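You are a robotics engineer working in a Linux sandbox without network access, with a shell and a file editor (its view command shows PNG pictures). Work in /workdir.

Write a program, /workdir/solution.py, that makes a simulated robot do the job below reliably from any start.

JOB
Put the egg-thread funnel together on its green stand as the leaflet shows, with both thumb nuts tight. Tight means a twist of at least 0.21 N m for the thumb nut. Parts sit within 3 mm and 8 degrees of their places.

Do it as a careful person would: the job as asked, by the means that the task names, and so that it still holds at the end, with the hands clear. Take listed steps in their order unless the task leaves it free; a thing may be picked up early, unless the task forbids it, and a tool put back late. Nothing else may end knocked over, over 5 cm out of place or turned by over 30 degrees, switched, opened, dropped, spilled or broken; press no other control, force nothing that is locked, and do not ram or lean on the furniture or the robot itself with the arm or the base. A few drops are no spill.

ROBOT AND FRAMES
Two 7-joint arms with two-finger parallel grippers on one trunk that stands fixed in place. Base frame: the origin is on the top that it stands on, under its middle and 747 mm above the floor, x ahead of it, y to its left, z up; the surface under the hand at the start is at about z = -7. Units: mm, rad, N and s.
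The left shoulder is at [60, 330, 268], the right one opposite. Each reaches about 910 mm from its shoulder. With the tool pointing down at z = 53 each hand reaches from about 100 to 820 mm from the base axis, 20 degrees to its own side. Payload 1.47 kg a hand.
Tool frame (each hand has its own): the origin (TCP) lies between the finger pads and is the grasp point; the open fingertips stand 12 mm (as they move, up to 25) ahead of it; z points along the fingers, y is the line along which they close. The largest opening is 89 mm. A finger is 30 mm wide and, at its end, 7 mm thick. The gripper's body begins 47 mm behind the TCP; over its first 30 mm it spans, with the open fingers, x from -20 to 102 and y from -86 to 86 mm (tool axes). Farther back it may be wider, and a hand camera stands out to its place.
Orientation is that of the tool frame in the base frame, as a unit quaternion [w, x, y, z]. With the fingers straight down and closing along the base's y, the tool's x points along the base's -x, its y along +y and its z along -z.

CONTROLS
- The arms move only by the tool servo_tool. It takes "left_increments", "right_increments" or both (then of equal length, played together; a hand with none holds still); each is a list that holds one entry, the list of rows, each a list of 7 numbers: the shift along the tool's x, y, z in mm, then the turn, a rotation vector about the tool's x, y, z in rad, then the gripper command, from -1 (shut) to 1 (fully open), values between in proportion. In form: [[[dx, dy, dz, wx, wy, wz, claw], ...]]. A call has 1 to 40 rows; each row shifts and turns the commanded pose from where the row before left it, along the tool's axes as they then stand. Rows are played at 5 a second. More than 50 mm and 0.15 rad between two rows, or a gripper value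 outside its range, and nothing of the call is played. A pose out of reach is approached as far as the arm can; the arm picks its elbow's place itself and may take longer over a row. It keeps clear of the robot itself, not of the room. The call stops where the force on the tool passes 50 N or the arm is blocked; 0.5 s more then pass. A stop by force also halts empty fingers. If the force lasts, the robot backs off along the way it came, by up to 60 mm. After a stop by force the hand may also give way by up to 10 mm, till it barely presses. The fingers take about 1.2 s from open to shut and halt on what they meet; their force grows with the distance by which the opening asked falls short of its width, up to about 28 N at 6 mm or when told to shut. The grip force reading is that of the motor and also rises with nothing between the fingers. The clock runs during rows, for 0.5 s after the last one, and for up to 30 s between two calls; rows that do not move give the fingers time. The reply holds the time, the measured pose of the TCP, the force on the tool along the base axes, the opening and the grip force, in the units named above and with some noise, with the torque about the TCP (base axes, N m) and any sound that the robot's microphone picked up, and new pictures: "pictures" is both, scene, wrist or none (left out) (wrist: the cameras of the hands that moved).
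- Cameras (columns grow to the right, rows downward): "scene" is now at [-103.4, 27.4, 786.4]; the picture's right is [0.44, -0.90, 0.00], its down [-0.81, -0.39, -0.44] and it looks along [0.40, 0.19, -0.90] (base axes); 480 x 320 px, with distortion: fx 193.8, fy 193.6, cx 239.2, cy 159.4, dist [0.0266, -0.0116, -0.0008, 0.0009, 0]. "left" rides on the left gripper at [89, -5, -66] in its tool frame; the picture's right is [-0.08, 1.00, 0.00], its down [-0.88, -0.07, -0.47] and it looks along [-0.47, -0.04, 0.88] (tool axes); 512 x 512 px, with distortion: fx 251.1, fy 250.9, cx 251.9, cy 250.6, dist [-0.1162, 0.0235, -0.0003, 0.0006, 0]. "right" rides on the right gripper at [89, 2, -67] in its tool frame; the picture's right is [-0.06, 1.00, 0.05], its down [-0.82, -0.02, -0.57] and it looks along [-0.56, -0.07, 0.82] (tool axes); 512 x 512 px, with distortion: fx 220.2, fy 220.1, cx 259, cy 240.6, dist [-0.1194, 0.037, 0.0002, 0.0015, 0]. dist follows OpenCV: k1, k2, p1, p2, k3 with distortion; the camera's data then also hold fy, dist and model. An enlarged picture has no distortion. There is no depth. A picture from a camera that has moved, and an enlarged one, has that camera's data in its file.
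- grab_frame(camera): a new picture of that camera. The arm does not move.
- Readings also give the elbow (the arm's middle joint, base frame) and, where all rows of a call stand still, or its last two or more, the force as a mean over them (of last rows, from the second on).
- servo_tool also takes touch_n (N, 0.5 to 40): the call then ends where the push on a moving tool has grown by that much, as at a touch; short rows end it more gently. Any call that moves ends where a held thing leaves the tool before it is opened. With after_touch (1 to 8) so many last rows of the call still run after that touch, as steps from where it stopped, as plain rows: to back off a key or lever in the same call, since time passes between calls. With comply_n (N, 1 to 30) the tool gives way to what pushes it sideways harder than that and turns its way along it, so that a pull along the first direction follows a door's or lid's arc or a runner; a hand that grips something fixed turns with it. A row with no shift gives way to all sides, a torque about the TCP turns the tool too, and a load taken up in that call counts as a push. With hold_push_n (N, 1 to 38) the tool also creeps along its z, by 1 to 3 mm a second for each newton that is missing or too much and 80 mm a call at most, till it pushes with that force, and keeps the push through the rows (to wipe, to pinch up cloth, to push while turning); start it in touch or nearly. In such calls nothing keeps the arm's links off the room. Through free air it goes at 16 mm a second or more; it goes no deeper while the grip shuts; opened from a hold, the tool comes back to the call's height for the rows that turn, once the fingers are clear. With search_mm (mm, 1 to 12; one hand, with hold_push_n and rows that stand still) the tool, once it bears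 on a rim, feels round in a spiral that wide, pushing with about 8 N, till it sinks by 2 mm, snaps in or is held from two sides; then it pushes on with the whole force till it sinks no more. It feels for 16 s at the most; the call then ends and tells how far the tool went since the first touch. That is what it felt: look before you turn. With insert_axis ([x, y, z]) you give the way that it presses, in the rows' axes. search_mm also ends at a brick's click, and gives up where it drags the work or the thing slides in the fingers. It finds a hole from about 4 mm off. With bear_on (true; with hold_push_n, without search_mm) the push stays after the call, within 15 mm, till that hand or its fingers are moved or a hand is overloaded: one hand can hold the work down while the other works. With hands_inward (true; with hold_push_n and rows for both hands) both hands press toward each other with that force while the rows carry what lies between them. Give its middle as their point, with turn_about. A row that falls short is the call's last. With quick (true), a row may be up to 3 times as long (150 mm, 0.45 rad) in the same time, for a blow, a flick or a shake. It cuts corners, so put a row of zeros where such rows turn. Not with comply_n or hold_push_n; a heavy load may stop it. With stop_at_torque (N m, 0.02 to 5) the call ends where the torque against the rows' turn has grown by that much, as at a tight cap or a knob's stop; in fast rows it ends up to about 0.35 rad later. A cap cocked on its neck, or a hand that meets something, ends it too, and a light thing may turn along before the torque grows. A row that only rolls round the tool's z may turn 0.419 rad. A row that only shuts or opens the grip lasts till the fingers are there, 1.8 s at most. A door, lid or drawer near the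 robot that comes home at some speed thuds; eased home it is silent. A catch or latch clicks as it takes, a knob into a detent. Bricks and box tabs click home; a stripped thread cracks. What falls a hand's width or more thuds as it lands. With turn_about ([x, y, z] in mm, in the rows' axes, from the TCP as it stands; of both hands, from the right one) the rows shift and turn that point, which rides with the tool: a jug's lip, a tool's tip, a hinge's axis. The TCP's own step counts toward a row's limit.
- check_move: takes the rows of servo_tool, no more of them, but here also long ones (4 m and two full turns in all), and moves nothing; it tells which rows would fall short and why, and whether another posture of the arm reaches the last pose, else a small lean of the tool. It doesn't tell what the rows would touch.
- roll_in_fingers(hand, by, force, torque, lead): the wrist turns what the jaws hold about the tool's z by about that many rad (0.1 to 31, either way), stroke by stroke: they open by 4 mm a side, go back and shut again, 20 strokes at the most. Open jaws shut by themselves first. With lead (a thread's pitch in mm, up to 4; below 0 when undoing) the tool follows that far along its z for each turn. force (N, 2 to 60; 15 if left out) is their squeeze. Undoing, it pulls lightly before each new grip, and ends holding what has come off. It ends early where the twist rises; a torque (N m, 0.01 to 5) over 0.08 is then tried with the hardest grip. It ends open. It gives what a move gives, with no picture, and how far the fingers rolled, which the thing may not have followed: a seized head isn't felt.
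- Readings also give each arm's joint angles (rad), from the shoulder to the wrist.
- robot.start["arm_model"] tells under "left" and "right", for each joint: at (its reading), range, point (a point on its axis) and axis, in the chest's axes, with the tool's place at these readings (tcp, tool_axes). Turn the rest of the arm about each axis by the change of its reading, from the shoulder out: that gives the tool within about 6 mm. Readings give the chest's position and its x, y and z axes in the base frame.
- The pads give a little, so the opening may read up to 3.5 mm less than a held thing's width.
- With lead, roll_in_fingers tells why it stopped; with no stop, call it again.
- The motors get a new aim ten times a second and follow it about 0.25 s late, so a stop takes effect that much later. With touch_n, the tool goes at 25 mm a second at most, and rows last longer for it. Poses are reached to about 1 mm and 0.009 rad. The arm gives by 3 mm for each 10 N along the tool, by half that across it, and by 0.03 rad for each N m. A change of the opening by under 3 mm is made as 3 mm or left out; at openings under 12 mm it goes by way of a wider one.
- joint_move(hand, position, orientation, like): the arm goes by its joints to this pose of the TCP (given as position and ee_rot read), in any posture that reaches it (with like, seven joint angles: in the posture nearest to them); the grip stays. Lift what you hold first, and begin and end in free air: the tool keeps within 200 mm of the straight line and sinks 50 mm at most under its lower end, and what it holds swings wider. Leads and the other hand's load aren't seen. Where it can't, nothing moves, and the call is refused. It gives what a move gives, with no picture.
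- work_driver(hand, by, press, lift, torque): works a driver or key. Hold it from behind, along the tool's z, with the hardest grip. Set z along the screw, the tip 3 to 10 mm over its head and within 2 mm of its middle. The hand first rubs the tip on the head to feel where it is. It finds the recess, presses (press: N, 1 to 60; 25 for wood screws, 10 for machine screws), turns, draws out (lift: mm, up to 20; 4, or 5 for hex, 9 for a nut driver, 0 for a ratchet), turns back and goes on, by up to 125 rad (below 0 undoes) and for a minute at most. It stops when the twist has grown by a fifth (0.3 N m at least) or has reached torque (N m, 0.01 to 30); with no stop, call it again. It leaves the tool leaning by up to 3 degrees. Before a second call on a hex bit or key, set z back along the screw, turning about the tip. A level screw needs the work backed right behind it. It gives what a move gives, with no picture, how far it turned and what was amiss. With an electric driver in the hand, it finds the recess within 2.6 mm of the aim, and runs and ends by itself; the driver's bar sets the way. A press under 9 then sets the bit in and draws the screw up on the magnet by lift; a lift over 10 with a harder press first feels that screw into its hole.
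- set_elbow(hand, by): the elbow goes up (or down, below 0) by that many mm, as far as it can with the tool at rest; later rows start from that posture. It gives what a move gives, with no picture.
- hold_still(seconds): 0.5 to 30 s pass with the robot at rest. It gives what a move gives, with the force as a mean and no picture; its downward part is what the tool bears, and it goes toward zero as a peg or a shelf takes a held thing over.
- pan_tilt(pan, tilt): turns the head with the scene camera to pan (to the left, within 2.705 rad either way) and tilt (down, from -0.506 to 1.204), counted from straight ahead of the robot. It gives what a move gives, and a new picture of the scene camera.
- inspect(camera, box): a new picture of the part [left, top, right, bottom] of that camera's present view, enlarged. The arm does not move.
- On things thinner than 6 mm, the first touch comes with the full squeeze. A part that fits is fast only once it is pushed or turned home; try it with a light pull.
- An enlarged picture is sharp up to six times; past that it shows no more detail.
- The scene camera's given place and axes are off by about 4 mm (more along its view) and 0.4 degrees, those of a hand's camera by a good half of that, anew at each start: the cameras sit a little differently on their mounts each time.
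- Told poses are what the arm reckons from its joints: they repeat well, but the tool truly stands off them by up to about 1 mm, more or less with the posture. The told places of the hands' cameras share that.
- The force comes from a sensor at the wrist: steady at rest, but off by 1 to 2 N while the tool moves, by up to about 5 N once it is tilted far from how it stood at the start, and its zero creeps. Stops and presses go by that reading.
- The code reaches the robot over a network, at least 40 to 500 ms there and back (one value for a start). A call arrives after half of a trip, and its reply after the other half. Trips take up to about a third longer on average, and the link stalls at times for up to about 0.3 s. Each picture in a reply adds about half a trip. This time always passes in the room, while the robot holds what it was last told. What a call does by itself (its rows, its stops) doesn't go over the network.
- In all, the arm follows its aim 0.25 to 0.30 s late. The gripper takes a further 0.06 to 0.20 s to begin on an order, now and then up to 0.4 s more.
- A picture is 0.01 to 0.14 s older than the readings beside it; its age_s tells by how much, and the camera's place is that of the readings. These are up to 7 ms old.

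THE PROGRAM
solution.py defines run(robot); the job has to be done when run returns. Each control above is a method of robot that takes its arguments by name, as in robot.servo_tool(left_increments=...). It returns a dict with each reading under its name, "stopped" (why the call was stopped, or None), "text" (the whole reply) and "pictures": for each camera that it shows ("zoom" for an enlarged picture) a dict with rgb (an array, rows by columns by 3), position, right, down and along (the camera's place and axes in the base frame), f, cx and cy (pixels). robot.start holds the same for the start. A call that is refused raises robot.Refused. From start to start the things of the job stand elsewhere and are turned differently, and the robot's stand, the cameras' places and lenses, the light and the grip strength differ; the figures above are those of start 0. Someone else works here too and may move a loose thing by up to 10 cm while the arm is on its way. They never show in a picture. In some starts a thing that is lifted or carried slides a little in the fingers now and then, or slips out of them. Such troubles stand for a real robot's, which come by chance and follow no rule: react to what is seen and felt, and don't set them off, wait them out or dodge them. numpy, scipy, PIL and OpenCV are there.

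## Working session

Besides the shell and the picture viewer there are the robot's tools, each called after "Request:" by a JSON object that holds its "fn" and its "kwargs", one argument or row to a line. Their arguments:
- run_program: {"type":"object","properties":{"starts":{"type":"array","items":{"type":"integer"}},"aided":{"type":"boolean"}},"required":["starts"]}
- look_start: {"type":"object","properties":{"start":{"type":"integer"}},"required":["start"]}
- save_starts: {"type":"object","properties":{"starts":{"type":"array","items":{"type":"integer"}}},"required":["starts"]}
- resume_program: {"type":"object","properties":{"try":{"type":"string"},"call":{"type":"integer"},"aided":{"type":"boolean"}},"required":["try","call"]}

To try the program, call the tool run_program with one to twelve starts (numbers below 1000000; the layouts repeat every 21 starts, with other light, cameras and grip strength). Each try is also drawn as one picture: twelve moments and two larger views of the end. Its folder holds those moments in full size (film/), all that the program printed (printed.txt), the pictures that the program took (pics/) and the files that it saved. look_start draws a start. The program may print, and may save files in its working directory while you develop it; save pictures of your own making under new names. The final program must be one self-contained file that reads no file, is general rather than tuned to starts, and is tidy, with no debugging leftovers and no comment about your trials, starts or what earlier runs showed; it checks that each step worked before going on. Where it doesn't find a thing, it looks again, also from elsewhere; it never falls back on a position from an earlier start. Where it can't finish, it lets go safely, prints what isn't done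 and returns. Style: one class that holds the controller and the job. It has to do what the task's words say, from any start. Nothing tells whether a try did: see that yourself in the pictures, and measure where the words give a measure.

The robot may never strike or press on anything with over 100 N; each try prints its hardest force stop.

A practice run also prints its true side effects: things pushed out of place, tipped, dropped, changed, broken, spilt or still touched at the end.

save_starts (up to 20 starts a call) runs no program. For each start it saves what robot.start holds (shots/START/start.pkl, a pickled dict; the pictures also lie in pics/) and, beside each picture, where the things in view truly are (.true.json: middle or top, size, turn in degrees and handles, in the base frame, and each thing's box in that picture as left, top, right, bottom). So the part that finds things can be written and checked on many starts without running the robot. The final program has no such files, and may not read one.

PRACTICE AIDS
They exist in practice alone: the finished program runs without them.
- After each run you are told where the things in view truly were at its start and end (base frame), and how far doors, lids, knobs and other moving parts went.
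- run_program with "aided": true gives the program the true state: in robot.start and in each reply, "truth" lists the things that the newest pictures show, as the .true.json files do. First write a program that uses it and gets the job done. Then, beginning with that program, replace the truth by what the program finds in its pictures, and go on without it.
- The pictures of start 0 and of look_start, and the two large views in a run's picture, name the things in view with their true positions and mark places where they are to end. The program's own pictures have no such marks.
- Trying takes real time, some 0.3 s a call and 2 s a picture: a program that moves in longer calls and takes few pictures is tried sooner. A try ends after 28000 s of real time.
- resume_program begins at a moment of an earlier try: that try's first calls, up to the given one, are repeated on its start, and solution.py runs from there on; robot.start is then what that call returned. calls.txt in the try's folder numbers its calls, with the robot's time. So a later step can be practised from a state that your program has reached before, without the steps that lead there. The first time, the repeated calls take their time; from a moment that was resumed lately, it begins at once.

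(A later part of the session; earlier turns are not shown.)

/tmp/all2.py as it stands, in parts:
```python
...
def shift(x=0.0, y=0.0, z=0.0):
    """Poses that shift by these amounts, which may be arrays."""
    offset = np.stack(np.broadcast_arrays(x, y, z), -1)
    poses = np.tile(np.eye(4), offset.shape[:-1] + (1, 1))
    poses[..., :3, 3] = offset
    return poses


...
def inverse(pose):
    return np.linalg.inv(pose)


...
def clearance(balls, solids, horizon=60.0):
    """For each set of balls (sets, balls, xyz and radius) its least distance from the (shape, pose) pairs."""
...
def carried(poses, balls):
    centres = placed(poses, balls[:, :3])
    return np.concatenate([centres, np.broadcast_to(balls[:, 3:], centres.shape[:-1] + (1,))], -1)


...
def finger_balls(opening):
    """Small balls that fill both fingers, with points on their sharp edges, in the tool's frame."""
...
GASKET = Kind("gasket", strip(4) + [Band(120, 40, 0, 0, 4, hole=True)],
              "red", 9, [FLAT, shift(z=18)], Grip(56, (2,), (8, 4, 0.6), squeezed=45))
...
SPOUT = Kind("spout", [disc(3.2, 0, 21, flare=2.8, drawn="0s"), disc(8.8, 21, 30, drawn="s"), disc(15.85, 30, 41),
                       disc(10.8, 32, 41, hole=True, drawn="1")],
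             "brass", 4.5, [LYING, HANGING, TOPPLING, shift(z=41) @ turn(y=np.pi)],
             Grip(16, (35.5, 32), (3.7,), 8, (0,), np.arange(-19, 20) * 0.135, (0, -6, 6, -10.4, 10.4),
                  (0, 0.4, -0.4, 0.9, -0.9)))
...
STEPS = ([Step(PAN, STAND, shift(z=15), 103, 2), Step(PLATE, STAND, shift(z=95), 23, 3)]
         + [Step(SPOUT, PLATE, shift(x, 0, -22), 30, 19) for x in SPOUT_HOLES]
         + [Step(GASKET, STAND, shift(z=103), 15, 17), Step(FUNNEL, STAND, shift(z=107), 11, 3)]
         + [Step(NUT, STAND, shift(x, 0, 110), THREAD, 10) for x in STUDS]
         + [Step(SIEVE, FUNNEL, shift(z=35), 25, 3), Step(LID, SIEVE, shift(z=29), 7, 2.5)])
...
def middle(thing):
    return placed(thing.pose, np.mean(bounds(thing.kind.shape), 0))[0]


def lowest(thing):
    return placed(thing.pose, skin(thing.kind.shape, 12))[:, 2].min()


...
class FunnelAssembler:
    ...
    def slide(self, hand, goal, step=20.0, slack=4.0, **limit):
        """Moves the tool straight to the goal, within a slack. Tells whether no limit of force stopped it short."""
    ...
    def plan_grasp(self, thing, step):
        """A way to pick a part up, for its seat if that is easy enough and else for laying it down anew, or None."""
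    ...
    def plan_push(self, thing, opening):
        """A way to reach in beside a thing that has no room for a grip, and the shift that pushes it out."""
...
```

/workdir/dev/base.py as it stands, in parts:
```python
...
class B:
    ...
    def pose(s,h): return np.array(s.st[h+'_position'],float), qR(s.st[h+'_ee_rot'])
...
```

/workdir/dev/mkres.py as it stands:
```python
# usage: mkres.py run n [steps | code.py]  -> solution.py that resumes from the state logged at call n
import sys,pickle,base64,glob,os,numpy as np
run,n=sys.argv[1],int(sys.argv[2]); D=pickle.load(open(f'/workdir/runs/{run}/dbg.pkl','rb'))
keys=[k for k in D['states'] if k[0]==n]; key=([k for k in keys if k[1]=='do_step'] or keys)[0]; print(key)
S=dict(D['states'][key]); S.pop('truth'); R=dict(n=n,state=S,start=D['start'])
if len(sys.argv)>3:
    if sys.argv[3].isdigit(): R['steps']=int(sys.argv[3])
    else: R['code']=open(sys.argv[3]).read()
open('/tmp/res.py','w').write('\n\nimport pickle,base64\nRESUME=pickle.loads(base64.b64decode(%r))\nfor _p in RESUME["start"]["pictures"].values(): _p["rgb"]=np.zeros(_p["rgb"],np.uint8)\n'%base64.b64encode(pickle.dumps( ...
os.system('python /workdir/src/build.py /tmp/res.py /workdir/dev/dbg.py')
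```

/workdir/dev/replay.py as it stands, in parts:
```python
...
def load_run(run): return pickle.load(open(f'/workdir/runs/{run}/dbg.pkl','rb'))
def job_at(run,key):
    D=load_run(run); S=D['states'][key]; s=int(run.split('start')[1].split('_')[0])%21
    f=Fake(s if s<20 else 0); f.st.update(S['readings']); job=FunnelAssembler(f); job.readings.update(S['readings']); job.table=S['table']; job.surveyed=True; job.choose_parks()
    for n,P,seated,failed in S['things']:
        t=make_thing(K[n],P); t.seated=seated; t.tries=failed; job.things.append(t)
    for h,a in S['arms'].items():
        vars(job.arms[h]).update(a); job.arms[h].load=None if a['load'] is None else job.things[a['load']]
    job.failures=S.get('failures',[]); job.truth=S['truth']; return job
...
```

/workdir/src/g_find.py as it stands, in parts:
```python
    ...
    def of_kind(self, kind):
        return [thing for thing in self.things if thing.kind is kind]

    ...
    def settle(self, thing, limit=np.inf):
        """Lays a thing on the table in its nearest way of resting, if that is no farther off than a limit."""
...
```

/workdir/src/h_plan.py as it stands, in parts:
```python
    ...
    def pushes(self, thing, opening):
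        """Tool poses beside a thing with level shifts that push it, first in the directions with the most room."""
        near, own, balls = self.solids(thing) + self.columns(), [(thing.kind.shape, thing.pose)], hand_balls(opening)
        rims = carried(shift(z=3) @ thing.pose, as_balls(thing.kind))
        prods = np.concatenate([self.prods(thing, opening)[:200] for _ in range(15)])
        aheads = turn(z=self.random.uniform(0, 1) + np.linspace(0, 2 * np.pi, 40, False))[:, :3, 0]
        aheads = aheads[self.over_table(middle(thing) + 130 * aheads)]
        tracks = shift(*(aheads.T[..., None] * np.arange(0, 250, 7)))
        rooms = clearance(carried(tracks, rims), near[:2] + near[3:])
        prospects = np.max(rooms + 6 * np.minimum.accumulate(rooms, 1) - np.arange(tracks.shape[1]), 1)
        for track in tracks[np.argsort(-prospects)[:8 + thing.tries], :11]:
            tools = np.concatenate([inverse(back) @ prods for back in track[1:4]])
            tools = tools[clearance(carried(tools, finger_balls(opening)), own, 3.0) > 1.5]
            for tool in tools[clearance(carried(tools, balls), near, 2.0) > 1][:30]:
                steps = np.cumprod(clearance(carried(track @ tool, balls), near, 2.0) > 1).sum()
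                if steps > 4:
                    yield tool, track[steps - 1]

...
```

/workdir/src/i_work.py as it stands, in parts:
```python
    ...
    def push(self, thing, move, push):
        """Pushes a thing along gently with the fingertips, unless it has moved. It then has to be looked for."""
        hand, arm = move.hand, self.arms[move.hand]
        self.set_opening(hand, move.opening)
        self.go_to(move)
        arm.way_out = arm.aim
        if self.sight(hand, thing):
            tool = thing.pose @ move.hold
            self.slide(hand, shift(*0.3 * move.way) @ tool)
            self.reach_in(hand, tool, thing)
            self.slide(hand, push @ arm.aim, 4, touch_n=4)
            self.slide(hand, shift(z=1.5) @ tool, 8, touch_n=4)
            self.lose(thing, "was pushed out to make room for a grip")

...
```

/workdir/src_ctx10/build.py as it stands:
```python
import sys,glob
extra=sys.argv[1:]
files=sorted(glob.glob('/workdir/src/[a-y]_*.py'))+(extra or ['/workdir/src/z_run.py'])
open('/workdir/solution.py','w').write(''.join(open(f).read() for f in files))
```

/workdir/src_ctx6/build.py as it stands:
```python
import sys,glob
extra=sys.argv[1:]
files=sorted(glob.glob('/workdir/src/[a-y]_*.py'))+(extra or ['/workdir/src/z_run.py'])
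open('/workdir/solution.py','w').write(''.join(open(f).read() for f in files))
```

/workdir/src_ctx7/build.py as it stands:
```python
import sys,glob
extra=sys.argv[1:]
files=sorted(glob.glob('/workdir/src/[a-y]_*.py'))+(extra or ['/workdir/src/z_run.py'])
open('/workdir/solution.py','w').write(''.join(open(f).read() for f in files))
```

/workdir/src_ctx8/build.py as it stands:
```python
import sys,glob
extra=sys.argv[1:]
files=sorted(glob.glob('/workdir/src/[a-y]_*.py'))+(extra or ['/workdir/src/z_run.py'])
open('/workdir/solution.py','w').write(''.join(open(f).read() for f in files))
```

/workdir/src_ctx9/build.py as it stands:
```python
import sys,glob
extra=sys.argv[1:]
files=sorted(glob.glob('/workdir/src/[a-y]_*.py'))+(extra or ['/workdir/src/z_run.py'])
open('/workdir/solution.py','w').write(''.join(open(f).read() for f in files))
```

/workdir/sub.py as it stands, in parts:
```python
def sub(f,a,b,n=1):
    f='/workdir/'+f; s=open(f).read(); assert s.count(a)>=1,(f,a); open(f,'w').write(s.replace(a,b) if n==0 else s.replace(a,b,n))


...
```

```bash
cd /workdir && export OMP_NUM_THREADS=1 OPENBLAS_NUM_THREADS=1 && cp -r src src_ctx11 && grep -n "ERROR\|push\|pick\|lay_down\|SHORT" runs/059_start353/log.txt | sed -n 1,60p | cut -c1-220; python dev/mkres.py 059_start353 253 1
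```

```text
6:85 pick drip pan [366.9  -8.    7.2] left p17 c3.0 w70 t 185
19:117 pick spout plate [ 76.9 550.1  16.5] left p-0 c5.9 w72 t 247
32:144 pick spout [ 411.7 -124.    -0.1] left p10 c5.6 w32 t 288
44:169 pick spout [ 219.5 -177.1   -0.1] left p64 c5.5 w32 t 330
56:196 pick spout [139.8  -3.7  -0.1] left p21 c9.1 w32 t 374
68:223 pick spout [101.8 161.8  -0.1] left p10 c9.6 w32 t 419
82:253 push spout [ 94.9 249.3  -0.1] left [-0.1  0.6 -0.8] w0 by [-29.3 -63.6   0. ] t 467
84:260   SHORT left hand out of reach, approached as far as the arm can: row 2 (row 2: the arm would meet the robot's body; short by 4.0 mm and 0.0 rad)
85:260   ERROR the left hand fell short
87:261 pick spout [ 95.1 248.   -0.2] left p60 c16.9 w60 t 500
90:271   ERROR the spout isn't in the fingers
102:345 push spout [106.1 247.2  -0.1] right [-0.4  0.6 -0.7] w0 by [-23.5 -65.9   0. ] t 696
104:355   SHORT right hand out of reach, approached as far as the arm can: row 1 (row 1: the arm would meet the robot's body; short by 3.0 mm and 0.0 rad)
105:355   ERROR the right hand fell short
107:356 push spout [108.4 247.3  -0.2] right [ 0.1  0.3 -1. ] w70 by [-23.  -66.1   0. ] t 736
109:363   SHORT right hand out of reach, approached as far as the arm can: row 3 (row 3: the arm would meet the robot's body; short by 7.0 mm and 0.0 rad)
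110:363   ERROR the right hand fell short
112:364 push spout [106.7 248.7  -0.2] left [ 0.1  0.8 -0.6] w0 by [-33.9 -61.3   0. ] t 764
114:379   SHORT left hand out of reach, approached as far as the arm can: row 1 (row 1: the arm would meet the robot's body; short by 3.0 mm and 0.0 rad)
115:379   ERROR the left hand fell short
117:380 push spout [107.  247.7  -0.3] right [-0.5 -0.  -0.9] w70 by [-43.2 -55.1   0. ] t 810
119:394   SHORT right hand out of reach, approached as far as the arm can: row 4 (row 4: the arm would meet the robot's body; short by 4.0 mm and 0.0 rad)
120:394   ERROR the right hand fell short
122:395 push spout [108.  250.6  -0.3] left [-0.3  0.8 -0.6] w0 by [-31.3 -62.6   0. ] t 854
124:409   SHORT left hand out of reach, approached as far as the arm can: row 3 (row 3: the arm would meet the robot's body; short by 4.0 mm and 0.0 rad)
125:409   ERROR the left hand fell short
127:410 push spout [107.2 247.9  -0.3] left [-0.3  0.9 -0.4] w70 by [-35.7 -60.2   0. ] t 896
129:417   SHORT left hand out of reach, approached as far as the arm can: row 4 (row 4: the arm would meet the robot's body; short by 4.0 mm and 0.0 rad)
130:417   ERROR the left hand fell short
132:418 push spout [107.3 248.2  -0.4] left [-0.3  0.6 -0.8] w0 by [-36. -60.   0.] t 926
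134:427   SHORT left hand out of reach, approached as far as the arm can: row 1 (row 1: the arm would meet the robot's body; short by 4.0 mm and 0.0 rad)
135:427   ERROR the left hand fell short
137:428 push spout [106.8 247.8  -0.4] left [-0.5  0.7 -0.5] w70 by [-39.  -58.1   0. ] t 958
139:437   SHORT left hand out of reach, approached as far as the arm can: row 3 (row 3: the arm would meet the robot's body; short by 4.0 mm and 0.0 rad)
140:437   ERROR the left hand fell short
142:438 push spout [107.3 248.5  -0.5] right [-0.2  0.7 -0.6] w0 by [-31.2 -62.6   0. ] t 991
144:450   SHORT right hand out of reach, approached as far as the arm can: row 3 (row 3: the arm would meet the robot's body; short by 4.0 mm and 0.0 rad)
145:450   ERROR the right hand fell short
147:451 push spout [108.  247.   -0.5] left [-0.5  0.7 -0.5] w70 by [-23.7 -65.9   0. ] t 1027
149:465   SHORT left hand out of reach, approached as far as the arm can: row 3 (row 3: the arm would meet the robot's body; short by 4.0 mm and 0.0 rad)
150:465   ERROR the left hand fell short
152:466 push spout [106.9 248.   -0.6] left [ 0.2  0.7 -0.7] w0 by [-20.4 -67.    0. ] t 1066
154:470   SHORT left hand out of reach, approached as far as the arm can: row 3 (row 3: the arm would meet the robot's body; short by 5.0 mm and 0.0 rad)
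155:470   ERROR the left hand fell short
157:471 push spout [106.6 247.6  -0.6] left [ 0.   0.8 -0.6] w70 by [-30.2 -63.1   0. ] t 1087
159:477   SHORT left hand out of reach, approached as far as the arm can: row 1 (row 1: the arm would meet the robot's body; short by 3.0 mm and 0.0 rad)
160:477   ERROR the left hand fell short
162:478 push spout [106.6 247.8  -0.6] left [-0.2  0.6 -0.8] w0 by [-34.9 -60.7   0. ] t 1109
164:484   SHORT left hand out of reach, approached as far as the arm can: row 2 (row 2: the arm would meet the robot's body; short by 4.0 mm and 0.0 rad)
165:484   ERROR the left hand fell short
167:485 push spout [106.9 247.8  -0.5] left [-0.3  0.9 -0.3] w70 by [-28.9 -63.8   0. ] t 1132
169:492   SHORT left hand out of reach, approached as far as the arm can: row 4 (row 4: the arm would meet the robot's body; short by 4.0 mm and 0.0 rad)
170:492   ERROR the left hand fell short
172:493 push spout [106.9 248.3  -0.5] left [-0.1  0.5 -0.8] w0 by [-32.2 -62.2   0. ] t 1160
174:498   SHORT left hand out of reach, approached as far as the arm can: row 6 (row 6: the arm would meet the robot's body; short by 3.0 mm and 0.0 rad)
175:498   ERROR the left hand fell short
177:499 push spout [106.3 249.   -0.6] right [ 0.3  0.7 -0.6] w70 by [-29.1 -63.7   0. ] t 1183
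179:512   SHORT right hand out of reach, approached as far as the arm can: row 3 (row 3: the arm would meet the robot's body; short by 7.0 mm and 0.0 rad)
180:512   ERROR the right hand fell short
182:513 push spout [107.8 247.3  -0.6] left [-0.1  0.9 -0.5] w0 by [-23.6 -65.9   0. ] t 1221
(253, 'do_step')
```

Request:
{"fn": "resume_program", "kwargs": {
  "try": "059_start353",
  "call": 253,
  "aided": true
}}

```text
start 353: the program ran to its end; ended at 1101 s after 260 calls; force stops 0; side effects: none; picture: runs/062_start353/film.png
truly, at the start (base frame, mm): drip pan middle [364.0, -8.0, 7.0], turned -80.0 degrees; spout plate middle [77.0, 551.0, 16.0], turned 73.0 degrees; copper funnel middle [319.0, 536.0, 24.0], turned -115.0 degrees; brass spout middle [219.0, -177.0, 0.0], turned -91.0 degrees; brass spout middle [411.0, -124.0, 0.0], turned 100.0 degrees; brass spout middle [139.0, -4.0, 0.0], turned -33.0 degrees; brass spout middle [94.0, 249.0, 0.0], turned 128.0 degrees; brass spout middle [101.0, 163.0, 0.0], turned 151.0 degrees; yolk sieve middle [461.0, 133.0, 12.0], turned -50.0 degrees; funnel lid middle [421.0, 314.0, 10.0], turned -94.0 degrees; thumb nut middle [115.0, 92.0, 4.0], turned 73.0 degrees; thumb nut middle [522.0, -83.0, 4.0], turned 150.0 degrees; leaflet middle [625.0, 284.0, 127.0], turned -82.0 degrees; spout rack middle [256.0, -18.0, 12.0], turned -81.0 degrees; funnel stand middle [280.0, 258.0, 53.0], turned -92.0 degrees
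truly, at the end (base frame, mm): drip pan middle [280.0, 258.0, 21.0], turned -92.0 degrees; spout plate middle [281.0, 258.0, 93.0], turned -92.0 degrees; gasket middle [149.0, 521.0, 14.0], turned 69.0 degrees; copper funnel middle [319.0, 536.0, 24.0], turned -115.0 degrees; brass spout middle [281.0, 234.0, 88.0], turned -63.0 degrees; brass spout middle [280.0, 212.0, 88.0], turned -134.0 degrees; brass spout middle [282.0, 258.0, 88.0], turned -135.0 degrees; brass spout middle [283.0, 304.0, 88.0], turned -84.0 degrees; brass spout middle [282.0, 281.0, 88.0], turned -62.0 degrees; yolk sieve middle [461.0, 133.0, 12.0], turned -50.0 degrees; funnel lid middle [421.0, 314.0, 10.0], turned -94.0 degrees; thumb nut middle [115.0, 92.0, 4.0], turned 73.0 degrees; thumb nut middle [522.0, -83.0, 4.0], turned 150.0 degrees; funnel stand middle [280.0, 258.0, 53.0], turned -92.0 degrees; leaflet middle [625.0, 284.0, 127.0], turned -82.0 degrees; plate rest middle [111.0, 533.0, 3.0], turned -111.0 degrees
Trying again: the right hand fell short.
Trying again: the spout isn't in the fingers.
Trying again: the spout was pushed out to make room for a grip.
Trying again: the spout was pushed out to make room for a grip.
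The funnel is together.
calls 512 clock 1100.5
```

```bash
cd /workdir && cut -c1-230 runs/062_start353/log.txt
```

```text
253 do_step spout t 467
253 push spout [ 94.9 249.3  -0.1] right [-0.6  0.5 -0.7] w0 by [ 38.4 -58.5   0. ] t 467
262   fit sight spout sup 0.79 moved [ 1.4 -0.7 -0.1] [ 0.  -0.  -4.9] err [ 2.3 -0.5 -0.2] tilt 79.4/79
264   SHORT right hand out of reach, approached as far as the arm can: row 6 (row 6: the arm would meet the robot's body; short by 3.0 mm and 0.0 rad)
264   ERROR the right hand fell short
264 do_step spout t 502
265 pick spout [ 96.3 248.5  -0.2] left p60 c16.9 w60 t 505
277   fit sight spout sup 0.67 moved [-1.  -0.8  0. ] [ 0.  -0.  -0.3] err [ 1.2 -1.3 -0.1] tilt 79.4/79
279   fit sight spout sup 0.67 moved [-0.4 -0.1  0. ] [-0.   0.   0.2] err [ 0.8 -1.4 -0.1] tilt 79.4/79
283   ERROR the spout isn't in the fingers
283 do_step spout t 551
284 find_again spout t 555
301   fit find_again spout sup 0.49 moved [ 0.  -0.7 -2.6] [ 0.9  0.2 -2.3] err [ 0.6 -0.4  0.7] tilt 79.0/79
301   adopt [('1.16', [107.0, 248.0, 1.0], True)] ['err [ 0.6 -0.4  0.7] tilt 79.0/79']
301 do_step spout t 595
301 push spout [106.6 247.6  -0.1] left [-0.   0.7 -0.7] w0 by [-47.4 -51.5   0. ] t 595
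307   fit sight spout sup 0.65 moved [ 0.5  0.2 -0. ] [-0.  -0.   0.7] err [ 1.1 -0.2 -0.1] tilt 79.4/79
311   ERROR the spout was pushed out to make room for a grip
311 do_step spout t 636
312 find_again spout t 640
316   REFUSED joint_move it found no way there; nothing moved
325   fit find_again spout sup 0.18 moved [-2.2 -0.9 -1.1] [ 1.6  0.1 -2.6] err [ 6.2 -2.4 -1.3] tilt 78.2/79
325   adopt [('-1.15', [104.0, 246.0, -1.0], False)] []
329   fit find_again spout sup 0.10 moved [ 7.3 -2.7  1.7] [-2.9 -1.8 -0.4] err [ -21.9 -129.6  -67. ] tilt 13.0/0
329   adopt [('-2.07', [258.0, 82.0, 21.0], False)] []
335   fit find_again spout sup 0.16 moved [0.6 0.9 0.2] [-0.8 -2.6  1.5] err [-34.9 -80.9 -87.9] tilt 82.1/0
335   adopt [('-0.38', [245.0, 131.0, 0.0], False)] []
387   fit find_again spout sup 0.43 moved [-0.1 -0.6  0.9] [-0.9  0.3 -1.2] err [ 0.7 -0.9  1.2] tilt 78.5/79
387   adopt [('1.01', [99.0, 247.0, 1.0], True)] ['err [ 0.7 -0.9  1.2] tilt 78.5/79']
387 do_step spout t 809
387 push spout [ 98.7 247.2  -0.1] left [-0.2  0.5 -0.8] w0 by [ 29.4 -63.5   0. ] t 809
391   fit sight spout sup 0.60 moved [0.3 0.8 0. ] [ 0.  -0.  -0.3] err [ 1.1  0.  -0.1] tilt 79.4/79
395   ERROR the spout was pushed out to make room for a grip
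395 do_step spout t 846
396 find_again spout t 850
410   fit find_again spout sup 0.36 moved [ 1.5 -0.1 -0.8] [-0.8  0.2 -2.3] err [ 0.9 -0.4  3.2] tilt 80.1/79
410   adopt [('0.74', [106.0, 245.0, 3.0], False)] []
416   fit find_again spout sup 0.42 moved [ 5.3  0.2 -4.7] [ 14.9   4.  -16.4] err [-2.  26.9 -0.4] tilt 94.9/79
416   adopt [('0.78', [103.0, 272.0, -0.0], False)] []
420   fit find_again spout sup 0.13 moved [5.7 0.9 0.1] [-1.9  1.4 -0.9] err [ -56.1 -132.3  -68.5] tilt 11.5/0
420   adopt [('-0.97', [224.0, 80.0, 19.0], False)] []
462   fit find_again spout sup 0.54 moved [-1.4 -1.5 -1.5] [-2.  -0.2  2.1] err [-0.6 -0.8 -1.8] tilt 79.9/79
462   adopt [('1.28', [104.0, 244.0, -2.0], True)] ['err [-0.6 -0.8 -1.8] tilt 79.9/79']
462 pick spout [104.4 244.1  -0.1] right p60 c16.7 w32 t 997
470   fit sight spout sup 0.67 moved [ 2.6 -0.2 -0.1] [ 0.   0.  -0.2] err [ 2.1 -1.1 -0.2] tilt 79.4/79
472   fit sight spout sup 0.70 moved [-0.2 -0.1 -0.1] [ 0.  0. -0.] err [ 1.9 -1.2 -0.3] tilt 79.4/79
476 do_step spout t 1034
476 lay_down right t 1034
481 let_go w 15.2 f 24.6 z 27.4 t 1048
483 pick spout [ 423.7 -221.2   -0.1] left p56 c6.9 w32 t 1052
490   fit sight spout sup 0.54 moved [-1.5  1.5 -0.1] [ 0.  -0.  -0.5] err [ 0.2  0.3 -0.2] tilt 79.4/79
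492   fit sight spout sup 0.57 moved [ 0.   0.  -0.2] [ 0.  0. -0.] err [ 0.2  0.4 -0.4] tilt 79.4/79
496 do_step spout t 1078
496 seat spout p-23 ^10 t 1078
505   fit sight_host spout plate sup 0.63 moved [-0.3 -0.6  0.4] [0.  0.  0.1] err [ 0.7 -0.3  0.6] tilt 0.0/0
506   fit sight_load spout sup 0.87 moved [-0.4 -0.5  0. ] [-0.2 -0.2 -0.2] err [-0.4 -0.3  0.5] tilt 0.3/0
508   lower left 0.2 True [-1.3, 0.0, -0.9] [0.01, -0.02, 0.01]
508 let_go w 15.2 f 24.7 z 134.1 t 1096
511   fit sight_host spout plate sup 0.68 moved [ 0.4 -0.2  0.2] [0. 0. 0.] err [ 1.1 -0.5  0.8] tilt 0.0/0
512   fit check_seat spout sup 0.75 moved [-1.5 -0.7 -1.8] [ 0.5 -1.6  0. ] err [-1.2 -1.2 -1.6] tilt 1.7/0
512 leave left t 1100
512 leave right t 1100
```

```bash
cd /workdir && export OMP_NUM_THREADS=1 OPENBLAS_NUM_THREADS=1 && python dev/mkres.py 059_start339 691 1
```

```text
(691, 'do_step')
```

Request:
{"fn": "resume_program", "kwargs": {
  "try": "059_start339",
  "call": 691,
  "aided": true
}}

```text
start 339: the program ran to its end; ended at 1573 s after 16 calls; force stops 0; side effects: none; picture: runs/063_start339/film.png
truly, at the start (base frame, mm): drip pan middle [406.0, 161.0, 8.0], turned 73.0 degrees; spout plate middle [271.0, 557.0, 17.0], turned 59.0 degrees; gasket middle [342.0, 500.0, 15.0], turned -124.0 degrees; copper funnel middle [485.0, 381.0, 25.0], turned -98.0 degrees; brass spout middle [386.0, -83.0, 1.0], turned 176.0 degrees; brass spout middle [329.0, -103.0, 1.0], turned -42.0 degrees; brass spout middle [335.0, -167.0, 1.0], turned 27.0 degrees; brass spout middle [65.0, -151.0, 1.0], turned -75.0 degrees; brass spout middle [451.0, 88.0, 1.0], turned 7.0 degrees; yolk sieve middle [280.0, -56.0, 13.0], turned 74.0 degrees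; funnel lid middle [107.0, 96.0, 11.0], turned -104.0 degrees; thumb nut middle [95.0, -250.0, 5.0], turned -79.0 degrees; thumb nut middle [203.0, -257.0, 5.0], turned -49.0 degrees; funnel stand middle [282.0, 198.0, 54.0], turned -103.0 degrees; leaflet middle [624.0, 140.0, 128.0], turned -98.0 degrees; spout rack middle [186.0, -79.0, 13.0], turned -107.0 degrees
truly, at the end (base frame, mm): drip pan middle [281.0, 198.0, 22.0], turned 77.0 degrees; spout plate middle [281.0, 198.0, 94.0], turned -103.0 degrees; gasket middle [282.0, 198.0, 100.0], turned 77.0 degrees; copper funnel middle [485.0, 381.0, 25.0], turned -98.0 degrees; brass spout middle [286.0, 220.0, 89.0], turned -56.0 degrees; brass spout middle [282.0, 198.0, 89.0], turned -72.0 degrees; brass spout middle [276.0, 176.0, 89.0], turned 16.0 degrees; brass spout middle [65.0, -151.0, 1.0], turned -75.0 degrees; brass spout middle [271.0, 154.0, 89.0], turned -112.0 degrees; yolk sieve middle [280.0, -56.0, 13.0], turned 74.0 degrees; funnel lid middle [107.0, 96.0, 11.0], turned -104.0 degrees; thumb nut middle [95.0, -250.0, 5.0], turned -79.0 degrees; thumb nut middle [203.0, -257.0, 5.0], turned -49.0 degrees
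The funnel is together.
calls 707 clock 1572.9
```

```bash
cd /workdir && cut -c1-200 runs/063_start339/log.txt; grep -n "ERROR\|push\|pick\|lay_down\|SHORT\|check_seat\|STOP" runs/059_start339/log.txt | sed -n 1,70p | cut -c1-200
```

```text
691 do_step gasket t 1537
691 find_again gasket t 1537
705   fit find_again gasket sup 0.88 moved [0.8 1.  0. ] [ 0.4  0.1 -0. ] err [0.9 0.  0.9] tilt 0.2/0
705   adopt [('1.69', [283.0, 198.0, 101.0], True)] ['err [0.9 0.  0.9] tilt 0.2/0']
705 leave right t 1567
705 leave left t 1567
7:130 pick drip pan [406.2 160.4   8.2] left p8 c2.9 w70 t 264
10:143   ERROR the drip pan isn't where it was
15:162 pick drip pan [394.9  72.9   8.2] left p17 c3.4 w70 t 333
26:187   fit check_seat drip pan sup 0.85 moved [-0.6  0.5 -0.3] [ 0.2 -0.1  0. ] err [0.  0.  1.5] tilt 0.2/0
28:187 pick spout plate [271.1 556.5  17. ] left p-0 c1.7 w72 t 380
39:214   fit check_seat spout plate sup 0.76 moved [ 0.2 -0.3  0.4] [-0.1  0.1 -0. ] err [-0.3 -1.   1.3] tilt 0.1/0
41:214 pick spout [450.9  87.    0.7] left p56 c4.1 w32 t 422
51:241   fit check_seat spout sup 0.69 moved [-1.1  1.2 -1.3] [-1.1 -1.1 -0. ] err [-0.2 -0.2 -0.9] tilt 1.5/0
53:241 pick spout [ 334.9 -167.7    0.7] right p64 c4.9 w32 t 467
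63:270   fit check_seat spout sup 0.63 moved [ 1.4 -1.  -1.7] [1.6 1.3 0. ] err [ 0.7 -0.6 -1.1] tilt 2.1/0
65:270 pick spout [ 328.8 -104.5    0.7] left p2 c9.0 w24 t 518
75:302   fit check_seat spout sup 0.75 moved [0.8 0.1 0.3] [-0.2  0.2 -0. ] err [ 1.1  0.1 -0.2] tilt 0.2/0
77:302 pick spout [386.6 -84.9   0.7] left p56 c5.3 w32 t 576
87:328   fit check_seat spout sup 0.82 moved [-2.1 -0.3 -1.4] [ 0.2 -1.6 -0. ] err [-0.4 -0.5 -1.1] tilt 1.6/0
89:328 pick spout [  64.2 -152.3    0.7] left p64 c4.5 w32 t 619
90:330   ERROR the left arm took another posture
92:330 pick spout [  64.2 -152.3    0.7] left p48 c6.7 w32 t 635
98:339   ERROR the left arm refuses its way
100:339 pick spout [  64.2 -152.3    0.7] left p10 c8.1 w32 t 655
101:341   ERROR no free way for the left arm
103:341 pick spout [  64.2 -152.3    0.7] left p-2 c10.1 w32 t 660
106:354   ERROR the spout isn't in the fingers
122:429   ERROR no grip for the spout
124:429   ERROR no grip for the spout
126:429 push spout [143.4 -95.7   0.7] left [-0.1  0.  -1. ] w0 by [-34.6  52.7   0. ] t 868
128:443   ERROR the spout was pushed out to make room for a grip
134:460 push spout [145.8 -92.7   0.7] left [-0.2 -0.2 -1. ] w0 by [-54.5 -43.9   0. ] t 974
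136:473   ERROR the spout was pushed out to make room for a grip
142:493 push spout [142.9 -95.2   0.7] left [-0.1 -0.3 -0.9] w0 by [-56. -42.   0.] t 1070
144:507   ERROR the spout was pushed out to make room for a grip
150:528   ERROR no grip for the spout
152:528   ERROR no grip for the spout
154:528 push spout [ 140.1 -100.9    0.7] left [-0.1  0.1 -1. ] w0 by [-54.3 -44.2   0. ] t 1170
156:540   ERROR the spout was pushed out to make room for a grip
162:556 push spout [ 135.4 -104.2    0.7] left [-0.1 -0.3 -0.9] w0 by [-57.  -40.7   0. ] t 1263
164:568   STOP servo_tool stopped in row 4 (left hand): the force on the tool passed its limit at 50 N (the readings are from after the stop); the commanded pose is now the measured one
165:568   ERROR the left hand was stopped: stopped in row 4 (left hand): the force on the tool passed its limit at 50 N (the readings are from after the stop); the commanded pose is now the measured o
167:569 push spout [ 135.5 -106.1    0.7] right [ 0.5  0.  -0.9] w70 by [-70.   -0.3   0. ] t 1304
169:581   ERROR the spout was pushed out to make room for a grip
174:603 pick spout [ 102.3 -112.     0.7] left p-2 c7.1 w32 t 1395
181:628   ERROR the spout has slid in the fingers
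189:643   fit check_seat spout sup 0.74 moved [-1.3 -0.3 -3.8] [ 0.6 -0.8 -0. ] err [-0.1 -0.2 -3.3] tilt 1.0/0
191:643 pick gasket [343.1 499.1  14.4] left p0 c2.9 w72 t 1458
195:654   ERROR the gasket isn't in the fingers
200:663 pick gasket [343.9 499.4  15.2] left p-0 c3.6 w72 t 1495
213:685   ERROR the gasket has slid in the fingers
217:690   STOP servo_tool stopped in row 1 (left hand): the held thing left the tool; the commanded pose is now the measured one
218:690   ERROR the left hand was stopped: stopped in row 1 (left hand): the held thing left the tool; the commanded pose is now the measured one
221:691   ERROR the gasket isn't in the fingers
227:704 push gasket [342.9 186.4   7.4] left [-0.2  0.5 -0.8] w0 by [ 36.9 -59.5   0. ] t 1563
229:712   ERROR the gasket was pushed out to make room for a grip
235:731   ERROR no grip for the gasket
237:731   ERROR no grip for the gasket
239:731   ERROR no grip for the gasket
241:731   ERROR no grip for the gasket
243:731   ERROR no grip for the gasket
245:731   ERROR no grip for the gasket
247:731   ERROR no grip for the gasket
249:731   ERROR no grip for the gasket
251:731   ERROR no grip for the gasket
253:731   ERROR no grip for the gasket
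255:731   ERROR no grip for the gasket
257:731   ERROR no grip for the gasket
259:731   ERROR no grip for the gasket
261:731   ERROR no grip for the gasket
263:731   ERROR no grip for the gasket
265:731   ERROR no grip for the gasket
267:731   ERROR no grip for the gasket
269:731   ERROR no grip for the gasket
271:731   ERROR no grip for the gasket
```

```bash
cd /workdir && ls runs/059_start339 runs/063_start339; tail -5 runs/059_start339/printed.txt
```

```text
runs/059_start339:
calls.txt
dbg.pkl
film
film.png
log.txt
pics
printed.txt
solution.py

runs/063_start339:
calls.txt
dbg.pkl
film
film.png
log.txt
pics
printed.txt
solution.py
Trying again: no grip for the gasket.
Trying again: no grip for the gasket.
Trying again: no grip for the gasket.
Not done: gasket, funnel, thumb nut, thumb nut, sieve, lid
calls 731 clock 1628.2
```

```bash
cd /workdir && cat dev/replay.py; sed -n 205,236p runs/059_start339/log.txt | cut -c1-200; cat dev/t18.py
```

```text
exec(open('/workdir/dev/fake.py').read())
from PIL import Image
K={k.name:k for k in INVENTORY}
def load_run(run): return pickle.load(open(f'/workdir/runs/{run}/dbg.pkl','rb'))
def job_at(run,key):
    D=load_run(run); S=D['states'][key]; s=int(run.split('start')[1].split('_')[0])%21
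    f=Fake(s if s<20 else 0); f.st.update(S['readings']); job=FunnelAssembler(f); job.readings.update(S['readings']); job.table=S['table']; job.surveyed=True; job.choose_parks()
    for n,P,seated,failed in S['things']:
        t=make_thing(K[n],P); t.seated=seated; t.tries=failed; job.things.append(t)
    for h,a in S['arms'].items():
        vars(job.arms[h]).update(a); job.arms[h].load=None if a['load'] is None else job.things[a['load']]
    job.failures=S.get('failures',[]); job.truth=S['truth']; return job
def bands(sh): return [Band(*b) for b in sh]
def get_view(run,m):
    v=SimpleNamespace(**m); v.loads=[(bands(sh),P) for sh,P in m['loads']]
    v.rgb=np.asarray(Image.open(sorted(glob.glob(f'/workdir/runs/{run}/pics/*.png'),key=lambda f:int(os.path.basename(f).split('_')[0]))[len(glob.glob(f'/workdir/runs/{run}/pics/000_*.png'))+m['file']]).convert('RGB'))
    v.tone=make_view(v.camera,dict(rgb=v.rgb,position=[0,0,0],right=[1,0,0],down=[0,1,0],along=[0,0,1],f=1,cx=0,cy=0)).tone; v.hue=v.free=None; return v
def get_fit(run,F):
    return K[F['name']]._replace(shape=bands(F['shape'])),[get_view(run,m) for m in F['views']],[(bands(sh),P) for sh,P in F['scene']]
def overlay(v,kind,pose,scene,col=(0,255,255),im=None,gain=1.3):
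    im=np.clip(v.rgb[:,:,::-1]*gain,0,255).astype(np.uint8) if im is None else im
    im=np.ascontiguousarray(im); draw(im,v,visible_edges(v,make_thing(kind,pose),scene)[0],col,r=0.9); return im
def json_views(run,job,lo,hi):
    out=[]
    for f in sorted(glob.glob(f'/workdir/runs/{run}/pics/*.json')):
        n,cam=os.path.basename(f)[:-5].split('_')
        if lo<=int(n)<=hi and cam in HANDS:
            p=json.load(open(f)); p['rgb']=np.asarray(Image.open(f[:-4]+'png').convert('RGB')); a=job.arms[cam]
            v=make_view(cam,p); v.balls=np.vstack([carried(v.eye@inverse(a.mount),hand_balls(30))[:-2],MAST_BALLS]+[job.body(h)[:8] for h in HANDS]); v.eye=v.eye@a.mount_error; v.rgb=p['rgb']; v.n=int(n); out.append(v)
    return out
675   hold w 44.4 f 6.6
676   fit sight_load gasket sup 0.80 moved [-0.7 -0.   0.5] [ 0.   0.  -0.2] err [0.1 0.2 1.1] tilt 0.1/0
676 do_step gasket t 1517
676   hold w 44.4 f 6.6
676 seat gasket p-0 ^9 t 1517
684   fit sight_host stand sup 0.40 moved [ 0.2 -0.1  0. ] [ 0. -0. -0.] err [-0.3 -0.9  0.9] tilt 0.0/0
684   hold w 44.4 f 5.8
685   fit sight_load gasket sup 0.81 moved [ 1.   0.8 -5.2] [ 0.2 -0.1 -0.1] err [-0.1 -0.1  1.3] tilt 0.3/0
685   ERROR the gasket has slid in the fingers
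685 do_step gasket t 1528
685   hold w 44.4 f 5.8
685 seat gasket p0 ^4 t 1528
690   STOP servo_tool stopped in row 1 (left hand): the held thing left the tool; the commanded pose is now the measured one
690   ERROR the left hand was stopped: stopped in row 1 (left hand): the held thing left the tool; the commanded pose is now the measured one
690 do_step gasket t 1537
690   hold w 44.8 f 0.0
691   ERROR the gasket isn't in the fingers
691 do_step gasket t 1538
691 find_again gasket t 1538
704   fit find_again gasket sup 0.84 moved [-0.4 -0.1 -0.3] [1.3 4.2 0. ] err [-0.1 -0.6 -0.6] tilt 25.3/157
704   adopt [('1.62', [343.0, 186.0, 7.0], True)] ['err [-0.1 -0.6 -0.6] tilt 25.3/157']
704 do_step gasket t 1563
704 push gasket [342.9 186.4   7.4] left [-0.2  0.5 -0.8] w0 by [ 36.9 -59.5   0. ] t 1563
708   fit sight gasket sup 0.73 moved [0.4 0.2 0.7] [-1.4 -3.2  0.1] err [ 0.3 -0.5  0.1] tilt 21.9/157
712   ERROR the gasket was pushed out to make room for a grip
712 do_step gasket t 1590
713 find_again gasket t 1594
731   fit find_again gasket sup 0.87 moved [ 0.8 -0.4  3.2] [1.3 6.  0.1] err [-0.8 -1.3  0.8] tilt 19.8/161
731   adopt [('1.67', [345.0, 168.0, 7.0], True)] ['err [-0.8 -1.3  0.8] tilt 19.8/161']
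731 do_step gasket t 1628
731   ERROR no grip for the gasket
731 do_step gasket t 1628
exec(open('/workdir/dev/replay.py').read())
run='059_start339'; D=load_run(run)
job=job_at(run,(568,'error')); h='left'; T=job.tool(h); print(T,job.joints(h),job.readings['left_ft_force'],job.readings['left_wrist_torque'])
inner,outer,_=arm_balls(job.arms[h].chain,job.joints(h))
for name,B in (('fing',carried(T,finger_balls(0))),('palm',carried(T,palm_balls(0))),('outer',outer[0]),('inner',inner[0,8:])):
    print(name,[round(float(clearance(B[None],[s])[0])) for s in job.solids()], ball_clearance(B[None],job.body('right')))
print([t.kind.name for t in job.things])
print(clearance(carried(T,palm_balls(0))[:,None],[(MAST,shift())]), clearance(outer[0][:,None],[(MAST,shift())]))
```

```bash
cd /workdir && export OMP_NUM_THREADS=1 OPENBLAS_NUM_THREADS=1 && python src/build.py && cat > dev/t19.py <<'E'
exec(open('/workdir/dev/replay.py').read())
import time
run='059_start339'; D=load_run(run)
for n in (704,731):
    job=job_at(run,(n,'do_step')); F=[f for f in D['fits'] if f['n']==n and f['who']=='find_again'][-1]
    g=job.of_kind(GASKET)[0]; g.pose=F['after'].copy(); print('lowest',lowest(g)-job.table[2,3], g.pose[2,:3])
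    job.settle(g,3.5+max(job.table[2,3]-lowest(g),0)); print(g.pose[2,:],lowest(g)-job.table[2,3])
    t=time.time(); gr=job.plan_grasp(g,STEPS[7]); print('grasp',gr and (gr.hand,gr.cost),time.time()-t)
    for k in range(2,8):
        g.tries=k; t=time.time()
        try:
            m,p=job.plan_push(g,70*(k%2)); print(k,m.hand,(g.pose@m.hold)[:3,2],(g.pose@m.hold)[:3,3],p[:3,3],time.time()-t)
        except RuntimeError as e: print(k,e,time.time()-t)
E
python dev/t19.py
```

```text
lowest -2.3882539732295704 [0.01 0.43 0.9 ]
[0.01 0.43 0.9  5.61] -2.3882539732295704
grasp None 0.024567842483520508
2 left [-0.21  0.12 -0.97] [384.41 320.13  23.81] [ 38.42 -58.52   0.  ] 8.146619081497192
3 left [ 0.11  0.04 -0.99] [404.24 344.44  20.24] [ 14.89 -23.71   0.  ] 6.9942028522491455
4 left [-0.32  0.19 -0.93] [386.52 318.15  24.86] [ 37.18 -59.31   0.  ] 7.761597633361816
5 left [ 0.16  0.05 -0.99] [406.61 295.89  20.58] [ 44.48 -54.05   0.  ] 6.917789936065674
6 left [-0.06  0.02 -1.  ] [382.11 321.26  21.74] [ 39.85 -57.55   0.  ] 8.382314205169678
7 left [ 0.19 -0.01 -0.98] [410.63 291.35  23.44] [ 39.51 -57.79   0.  ] 6.856261730194092
lowest -0.49507549290788244 [ 0.01 -0.34  0.94]
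[ 0.01 -0.34  0.94  4.87] -0.49507549290788244
grasp None 0.023705482482910156
2 left [-0.28  0.24 -0.93] [385.05 300.69  22.67] [ 47.1  -51.79   0.  ] 7.098958253860474
3 left [ 0.09 -0.03 -1.  ] [399.99 327.5   17.73] [ 14.89 -23.71   0.  ] 6.227172374725342
4 left [-0.48  0.76 -0.44] [290.29  66.49  38.11] [ 46.   -52.76   0.  ] 7.404684782028198
5 left [-0.29  0.62 -0.73] [400.43 317.09  33.23] [ 35.48 -60.34   0.  ] 6.257929563522339
6 left [-0.22  0.05 -0.98] [381.74 302.3   21.87] [ 48.36 -50.61   0.  ] 7.1638031005859375
7 left [ 0.1   0.07 -0.99] [396.92 325.62  20.47] [ 28.84 -30.54   0.  ] 5.9840919971466064
```

```bash
cd /workdir && export OMP_NUM_THREADS=1 OPENBLAS_NUM_THREADS=1 && cat > dev/t20.py <<'E'
exec(open('/workdir/dev/replay.py').read())
import time
for run,n in (('059_start339',429),('059_start339',528),('059_start353',253),('062_start353',301)):
    job=job_at(run,(n,'do_step')); g=[t for t in job.of_kind(SPOUT) if not t.seated][0]; print(run,n,middle(g),g.pose[:3,2])
    for k in range(2,6):
        g.tries=k; t=time.time()
        try:
            m,p=job.plan_push(g,70*(k%2)); T=g.pose@m.hold
            tr=shift(*np.outer(p[:3,3],np.linspace(0,1,40)))@T
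            d=clearance(carried(tr,finger_balls(m.opening)),[(g.kind.shape,g.pose)]).min()
            print(' ',k,m.hand,T[:3,2],p[:3,3],'depth %.1f'%d,'%.0fs'%(time.time()-t))
        except RuntimeError as e: print(' ',k,e,'%.0fs'%(time.time()-t))
E
python dev/t20.py
```

```text
059_start339 429 [143.42 -95.74   0.69] [-0.42 -0.89  0.18]
  2 no grip for the spout 6s
  3 left [-0.17 -0.29 -0.94] [-52.73 -46.04   0.  ] depth -4.8 6s
  4 left [-0.08 -0.07 -0.99] [-59.31 -37.18   0.  ] depth -3.5 6s
  5 left [-0.11 -0.07 -0.99] [-54.05 -44.48   0.  ] depth -4.4 7s
059_start339 528 [ 140.1  -100.87    0.69] [-0.26 -0.95  0.18]
  2 no grip for the spout 6s
  3 left [-0.17 -0.29 -0.94] [-52.73 -46.04   0.  ] depth -4.6 7s
  4 no grip for the spout 6s
  5 left [ 0.03  0.33 -0.94] [-35.48  60.34   0.  ] depth -5.8 7s
059_start353 253 [ 94.93 249.26  -0.09] [0.68 0.71 0.18]
  2 right [-0.59  0.48 -0.65] [ 38.42 -58.52   0.  ] depth -3.0 5s
  3 left [ 0.02  0.84 -0.55] [-52.73 -46.04   0.  ] depth -3.3 5s
  4 left [-0.38  0.35 -0.86] [ 37.18 -59.31   0.  ] depth -4.2 6s
  5 left [-0.47  0.76 -0.46] [-54.05 -44.48   0.  ] depth -5.3 5s
062_start353 301 [106.58 247.58  -0.09] [-0.05  0.98  0.18]
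  2 left [ 0.11  0.53 -0.84] [-43.78 -54.62   0.  ] depth -3.5 5s
  3 right [ 0.04  0.68 -0.73] [-44.88 -53.72   0.  ] depth -3.6 4s
  4 left [ 0.21  0.46 -0.86] [-44.92 -53.69   0.  ] depth -3.2 5s
  5 left [-0.41  0.73 -0.56] [-37.66 -59.01   0.  ] depth -3.0 4s
```

```bash
cd /workdir && export OMP_NUM_THREADS=1 OPENBLAS_NUM_THREADS=1 && python - <<'E'
from sub import sub
sub('src/h_plan.py','''        """Tool poses beside a thing with level shifts that push it, first in the directions with the most room."""''','''        """Tool poses beside a thing with level shifts that push it, first toward the most room and most squarely."""''')
sub('src/h_plan.py','''for _ in range(15)])
''','''for _ in range(15)])
        prods = prods[np.argsort(clearance(carried(prods, finger_balls(opening)), own, 0.0)), None]
''')
sub('src/h_plan.py','''[:8 + thing.tries], :11]:
            tools = np.concatenate([inverse(back) @ prods for back in track[1:4]])''','''[:12 + thing.tries], :11]:
            tools = np.concatenate(inverse(track[1:4]) @ prods)''')
sub('src/i_work.py','self.slide(hand, push @ arm.aim, 4, touch_n=4)','self.slide(hand, push @ arm.aim, 2, touch_n=4)')
E
python src/build.py; python dev/t20.py
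```

```text
059_start339 429 [143.42 -95.74   0.69] [-0.42 -0.89  0.18]
  2 left [-0.22 -0.45 -0.87] [-51.79 -47.1    0.  ] depth -3.2 6s
  3 left [-0.17 -0.29 -0.94] [-52.73 -46.04   0.  ] depth -4.8 6s
  4 left [-0.08 -0.07 -0.99] [-59.31 -37.18   0.  ] depth -3.5 6s
  5 left [-0.14 -0.43 -0.89] [-54.05 -44.48   0.  ] depth -4.0 6s
059_start339 528 [ 140.1  -100.87    0.69] [-0.26 -0.95  0.18]
  2 left [ 0.02  0.18 -0.98] [-43.78 -54.62   0.  ] depth -3.5 7s
  3 right [ 0.06 -0.73 -0.68] [-52.73 -46.04   0.  ] depth -4.3 6s
  4 left [-0.04  0.15 -0.99] [-27.45  64.39   0.  ] depth -5.2 6s
  5 left [-0.04 -0.21 -0.98] [-14.19  24.14   0.  ] depth -5.9 7s
059_start353 253 [ 94.93 249.26  -0.09] [0.68 0.71 0.18]
  2 right [-0.59  0.48 -0.65] [ 38.42 -58.52   0.  ] depth -3.0 5s
  3 left [ 0.02  0.84 -0.55] [-52.73 -46.04   0.  ] depth -3.3 4s
  4 left [-0.5   0.72 -0.48] [ 37.18 -59.31   0.  ] depth -3.3 5s
  5 left [-0.47  0.76 -0.46] [-54.05 -44.48   0.  ] depth -5.3 4s
062_start353 301 [106.58 247.58  -0.09] [-0.05  0.98  0.18]
  2 left [ 0.11  0.53 -0.84] [-43.78 -54.62   0.  ] depth -3.5 5s
  3 right [ 0.04  0.68 -0.73] [-44.88 -53.72   0.  ] depth -3.6 4s
  4 left [ 0.01  0.7  -0.72] [-44.92 -53.69   0.  ] depth -3.9 5s
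  5 left [-0.41  0.73 -0.56] [-37.66 -59.01   0.  ] depth -3.0 4s
```

```bash
cd /workdir && grep -c " push " runs/*/log.txt | grep -v ":0" | tr '\n' ' '; ls runs | wc -l; du -sh runs; df -h /workdir | tail -1
```

```text
runs/032_start10/log.txt:6 runs/033_start10/log.txt:10 runs/039_start11/log.txt:3 runs/041_start14/log.txt:4 runs/050_start322/log.txt:10 runs/054_start319/log.txt:1 runs/059_start339/log.txt:7 runs/059_start353/log.txt:22 runs/062_start353/log.txt:3 131
3.2G	runs
/dev/vda        252G  4.8G   77G   6% /
```

```bash
cd /workdir && for r in 032_start10 039_start11 041_start14 050_start322 054_start319; do echo $r; grep " push " runs/$r/log.txt | cut -c1-120 | head -10; done
```

```text
032_start10
303 push spout [ 247.9 -229.7    9.4] right [-0.5  0.8 -0.4] w0 by [43.8 54.6  0. ] t 498
341 push spout [ 195.9 -144.7   36.2] right [ 0.9  0.3 -0.2] w0 by [27.3  6.   0. ] t 597
361 push spout [  91.6 -193.3    0. ] left [ 0.6  0.1 -0.8] w0 by [-65.2 -25.6   0. ] t 673
427 push spout [ 212.9 -307.7   -4.3] right [-0.8 -0.2 -0.6] w70 by [-27.2  -6.6   0. ] t 824
434 push spout [ 213.4 -307.2   -4.5] right [-0.8 -0.1 -0.6] w70 by [34.9  1.9  0. ] t 868
449 push spout [ 236.4 -308.9    0.7] left [-0.6 -0.3 -0.7] w0 by [70.   1.4  0. ] t 923
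039_start11
460 push thumb nut [352.7  20.2   3.9] left [-0.5  0.4 -0.8] w0 by [64.1 28.   0. ] t 790
493 push thumb nut [381.9  36.7   3.9] left [ 0.1  0.3 -0.9] w0 by [69.5 -8.3  0. ] t 866
520 push thumb nut [390.5  28.4   3.9] left [-0.4  0.6 -0.7] w0 by [66.  23.3  0. ] t 929
041_start14
484 push gasket [223.7 249.  101.3] left [ 0.8 -0.  -0.5] w0 by [64.2 27.9  0. ] t 824
587 push gasket [185.1 369.2 101.6] left [-0.2 -0.5 -0.8] w0 by [-31.6  62.5   0. ] t 1035
591 push gasket [185.8 367.7 102.4] left [-0.  -0.3 -1. ] w70 by [27.8 -3.4  0. ] t 1046
593 push gasket [185.8 367.7 102.4] left [-0.3 -0.  -0.9] w0 by [64.3 27.7  0. ] t 1052
050_start322
187 push spout plate [340.5 239.6  -0.8] left [-0.1  0.2 -1. ] w0 by [ 68.8 -12.7   0. ] t 334
206 push spout plate [346.7 228.7  -0.8] left [-0.4 -0.2 -0.9] w0 by [39.5 14.4  0. ] t 378
235 push spout plate [350.9 241.6  -0.7] left [-0.  -0.4 -0.9] w0 by [33.4 61.5  0. ] t 436
260 push spout plate [368.5 270.8  -0.8] left [-0.1 -0.1 -1. ] w0 by [-4.5 69.9  0. ] t 494
281 push spout plate [375.9 288.9  -0.8] left [-0.4  0.5 -0.7] w0 by [-9.1 69.4  0. ] t 544
300 push spout plate [387.8 302.9  -0.8] left [ 0.1 -0.2 -1. ] w0 by [-46.3  52.5   0. ] t 590
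321 push spout plate [378.  301.5  -0.8] left [-0.1  0.  -1. ] w0 by [-10.8  69.2   0. ] t 642
342 push spout plate [387.1 311.6  -0.8] left [ 0.4  0.2 -0.9] w0 by [-45.   53.6   0. ] t 689
365 push spout plate [365.2 315.6  -0.8] left [-0.1 -0.6 -0.8] w0 by [-9.  69.4  0. ] t 746
388 push spout plate [362.8 324.4  -0.8] right [ 0.4  0.  -0.9] w0 by [ 4.6 69.8  0. ] t 796
054_start319
279 push spout [ 478.8 -321.    -2.3] right [-0.6  0.7 -0.4] w0 by [58.9 37.8  0. ] t 514
```

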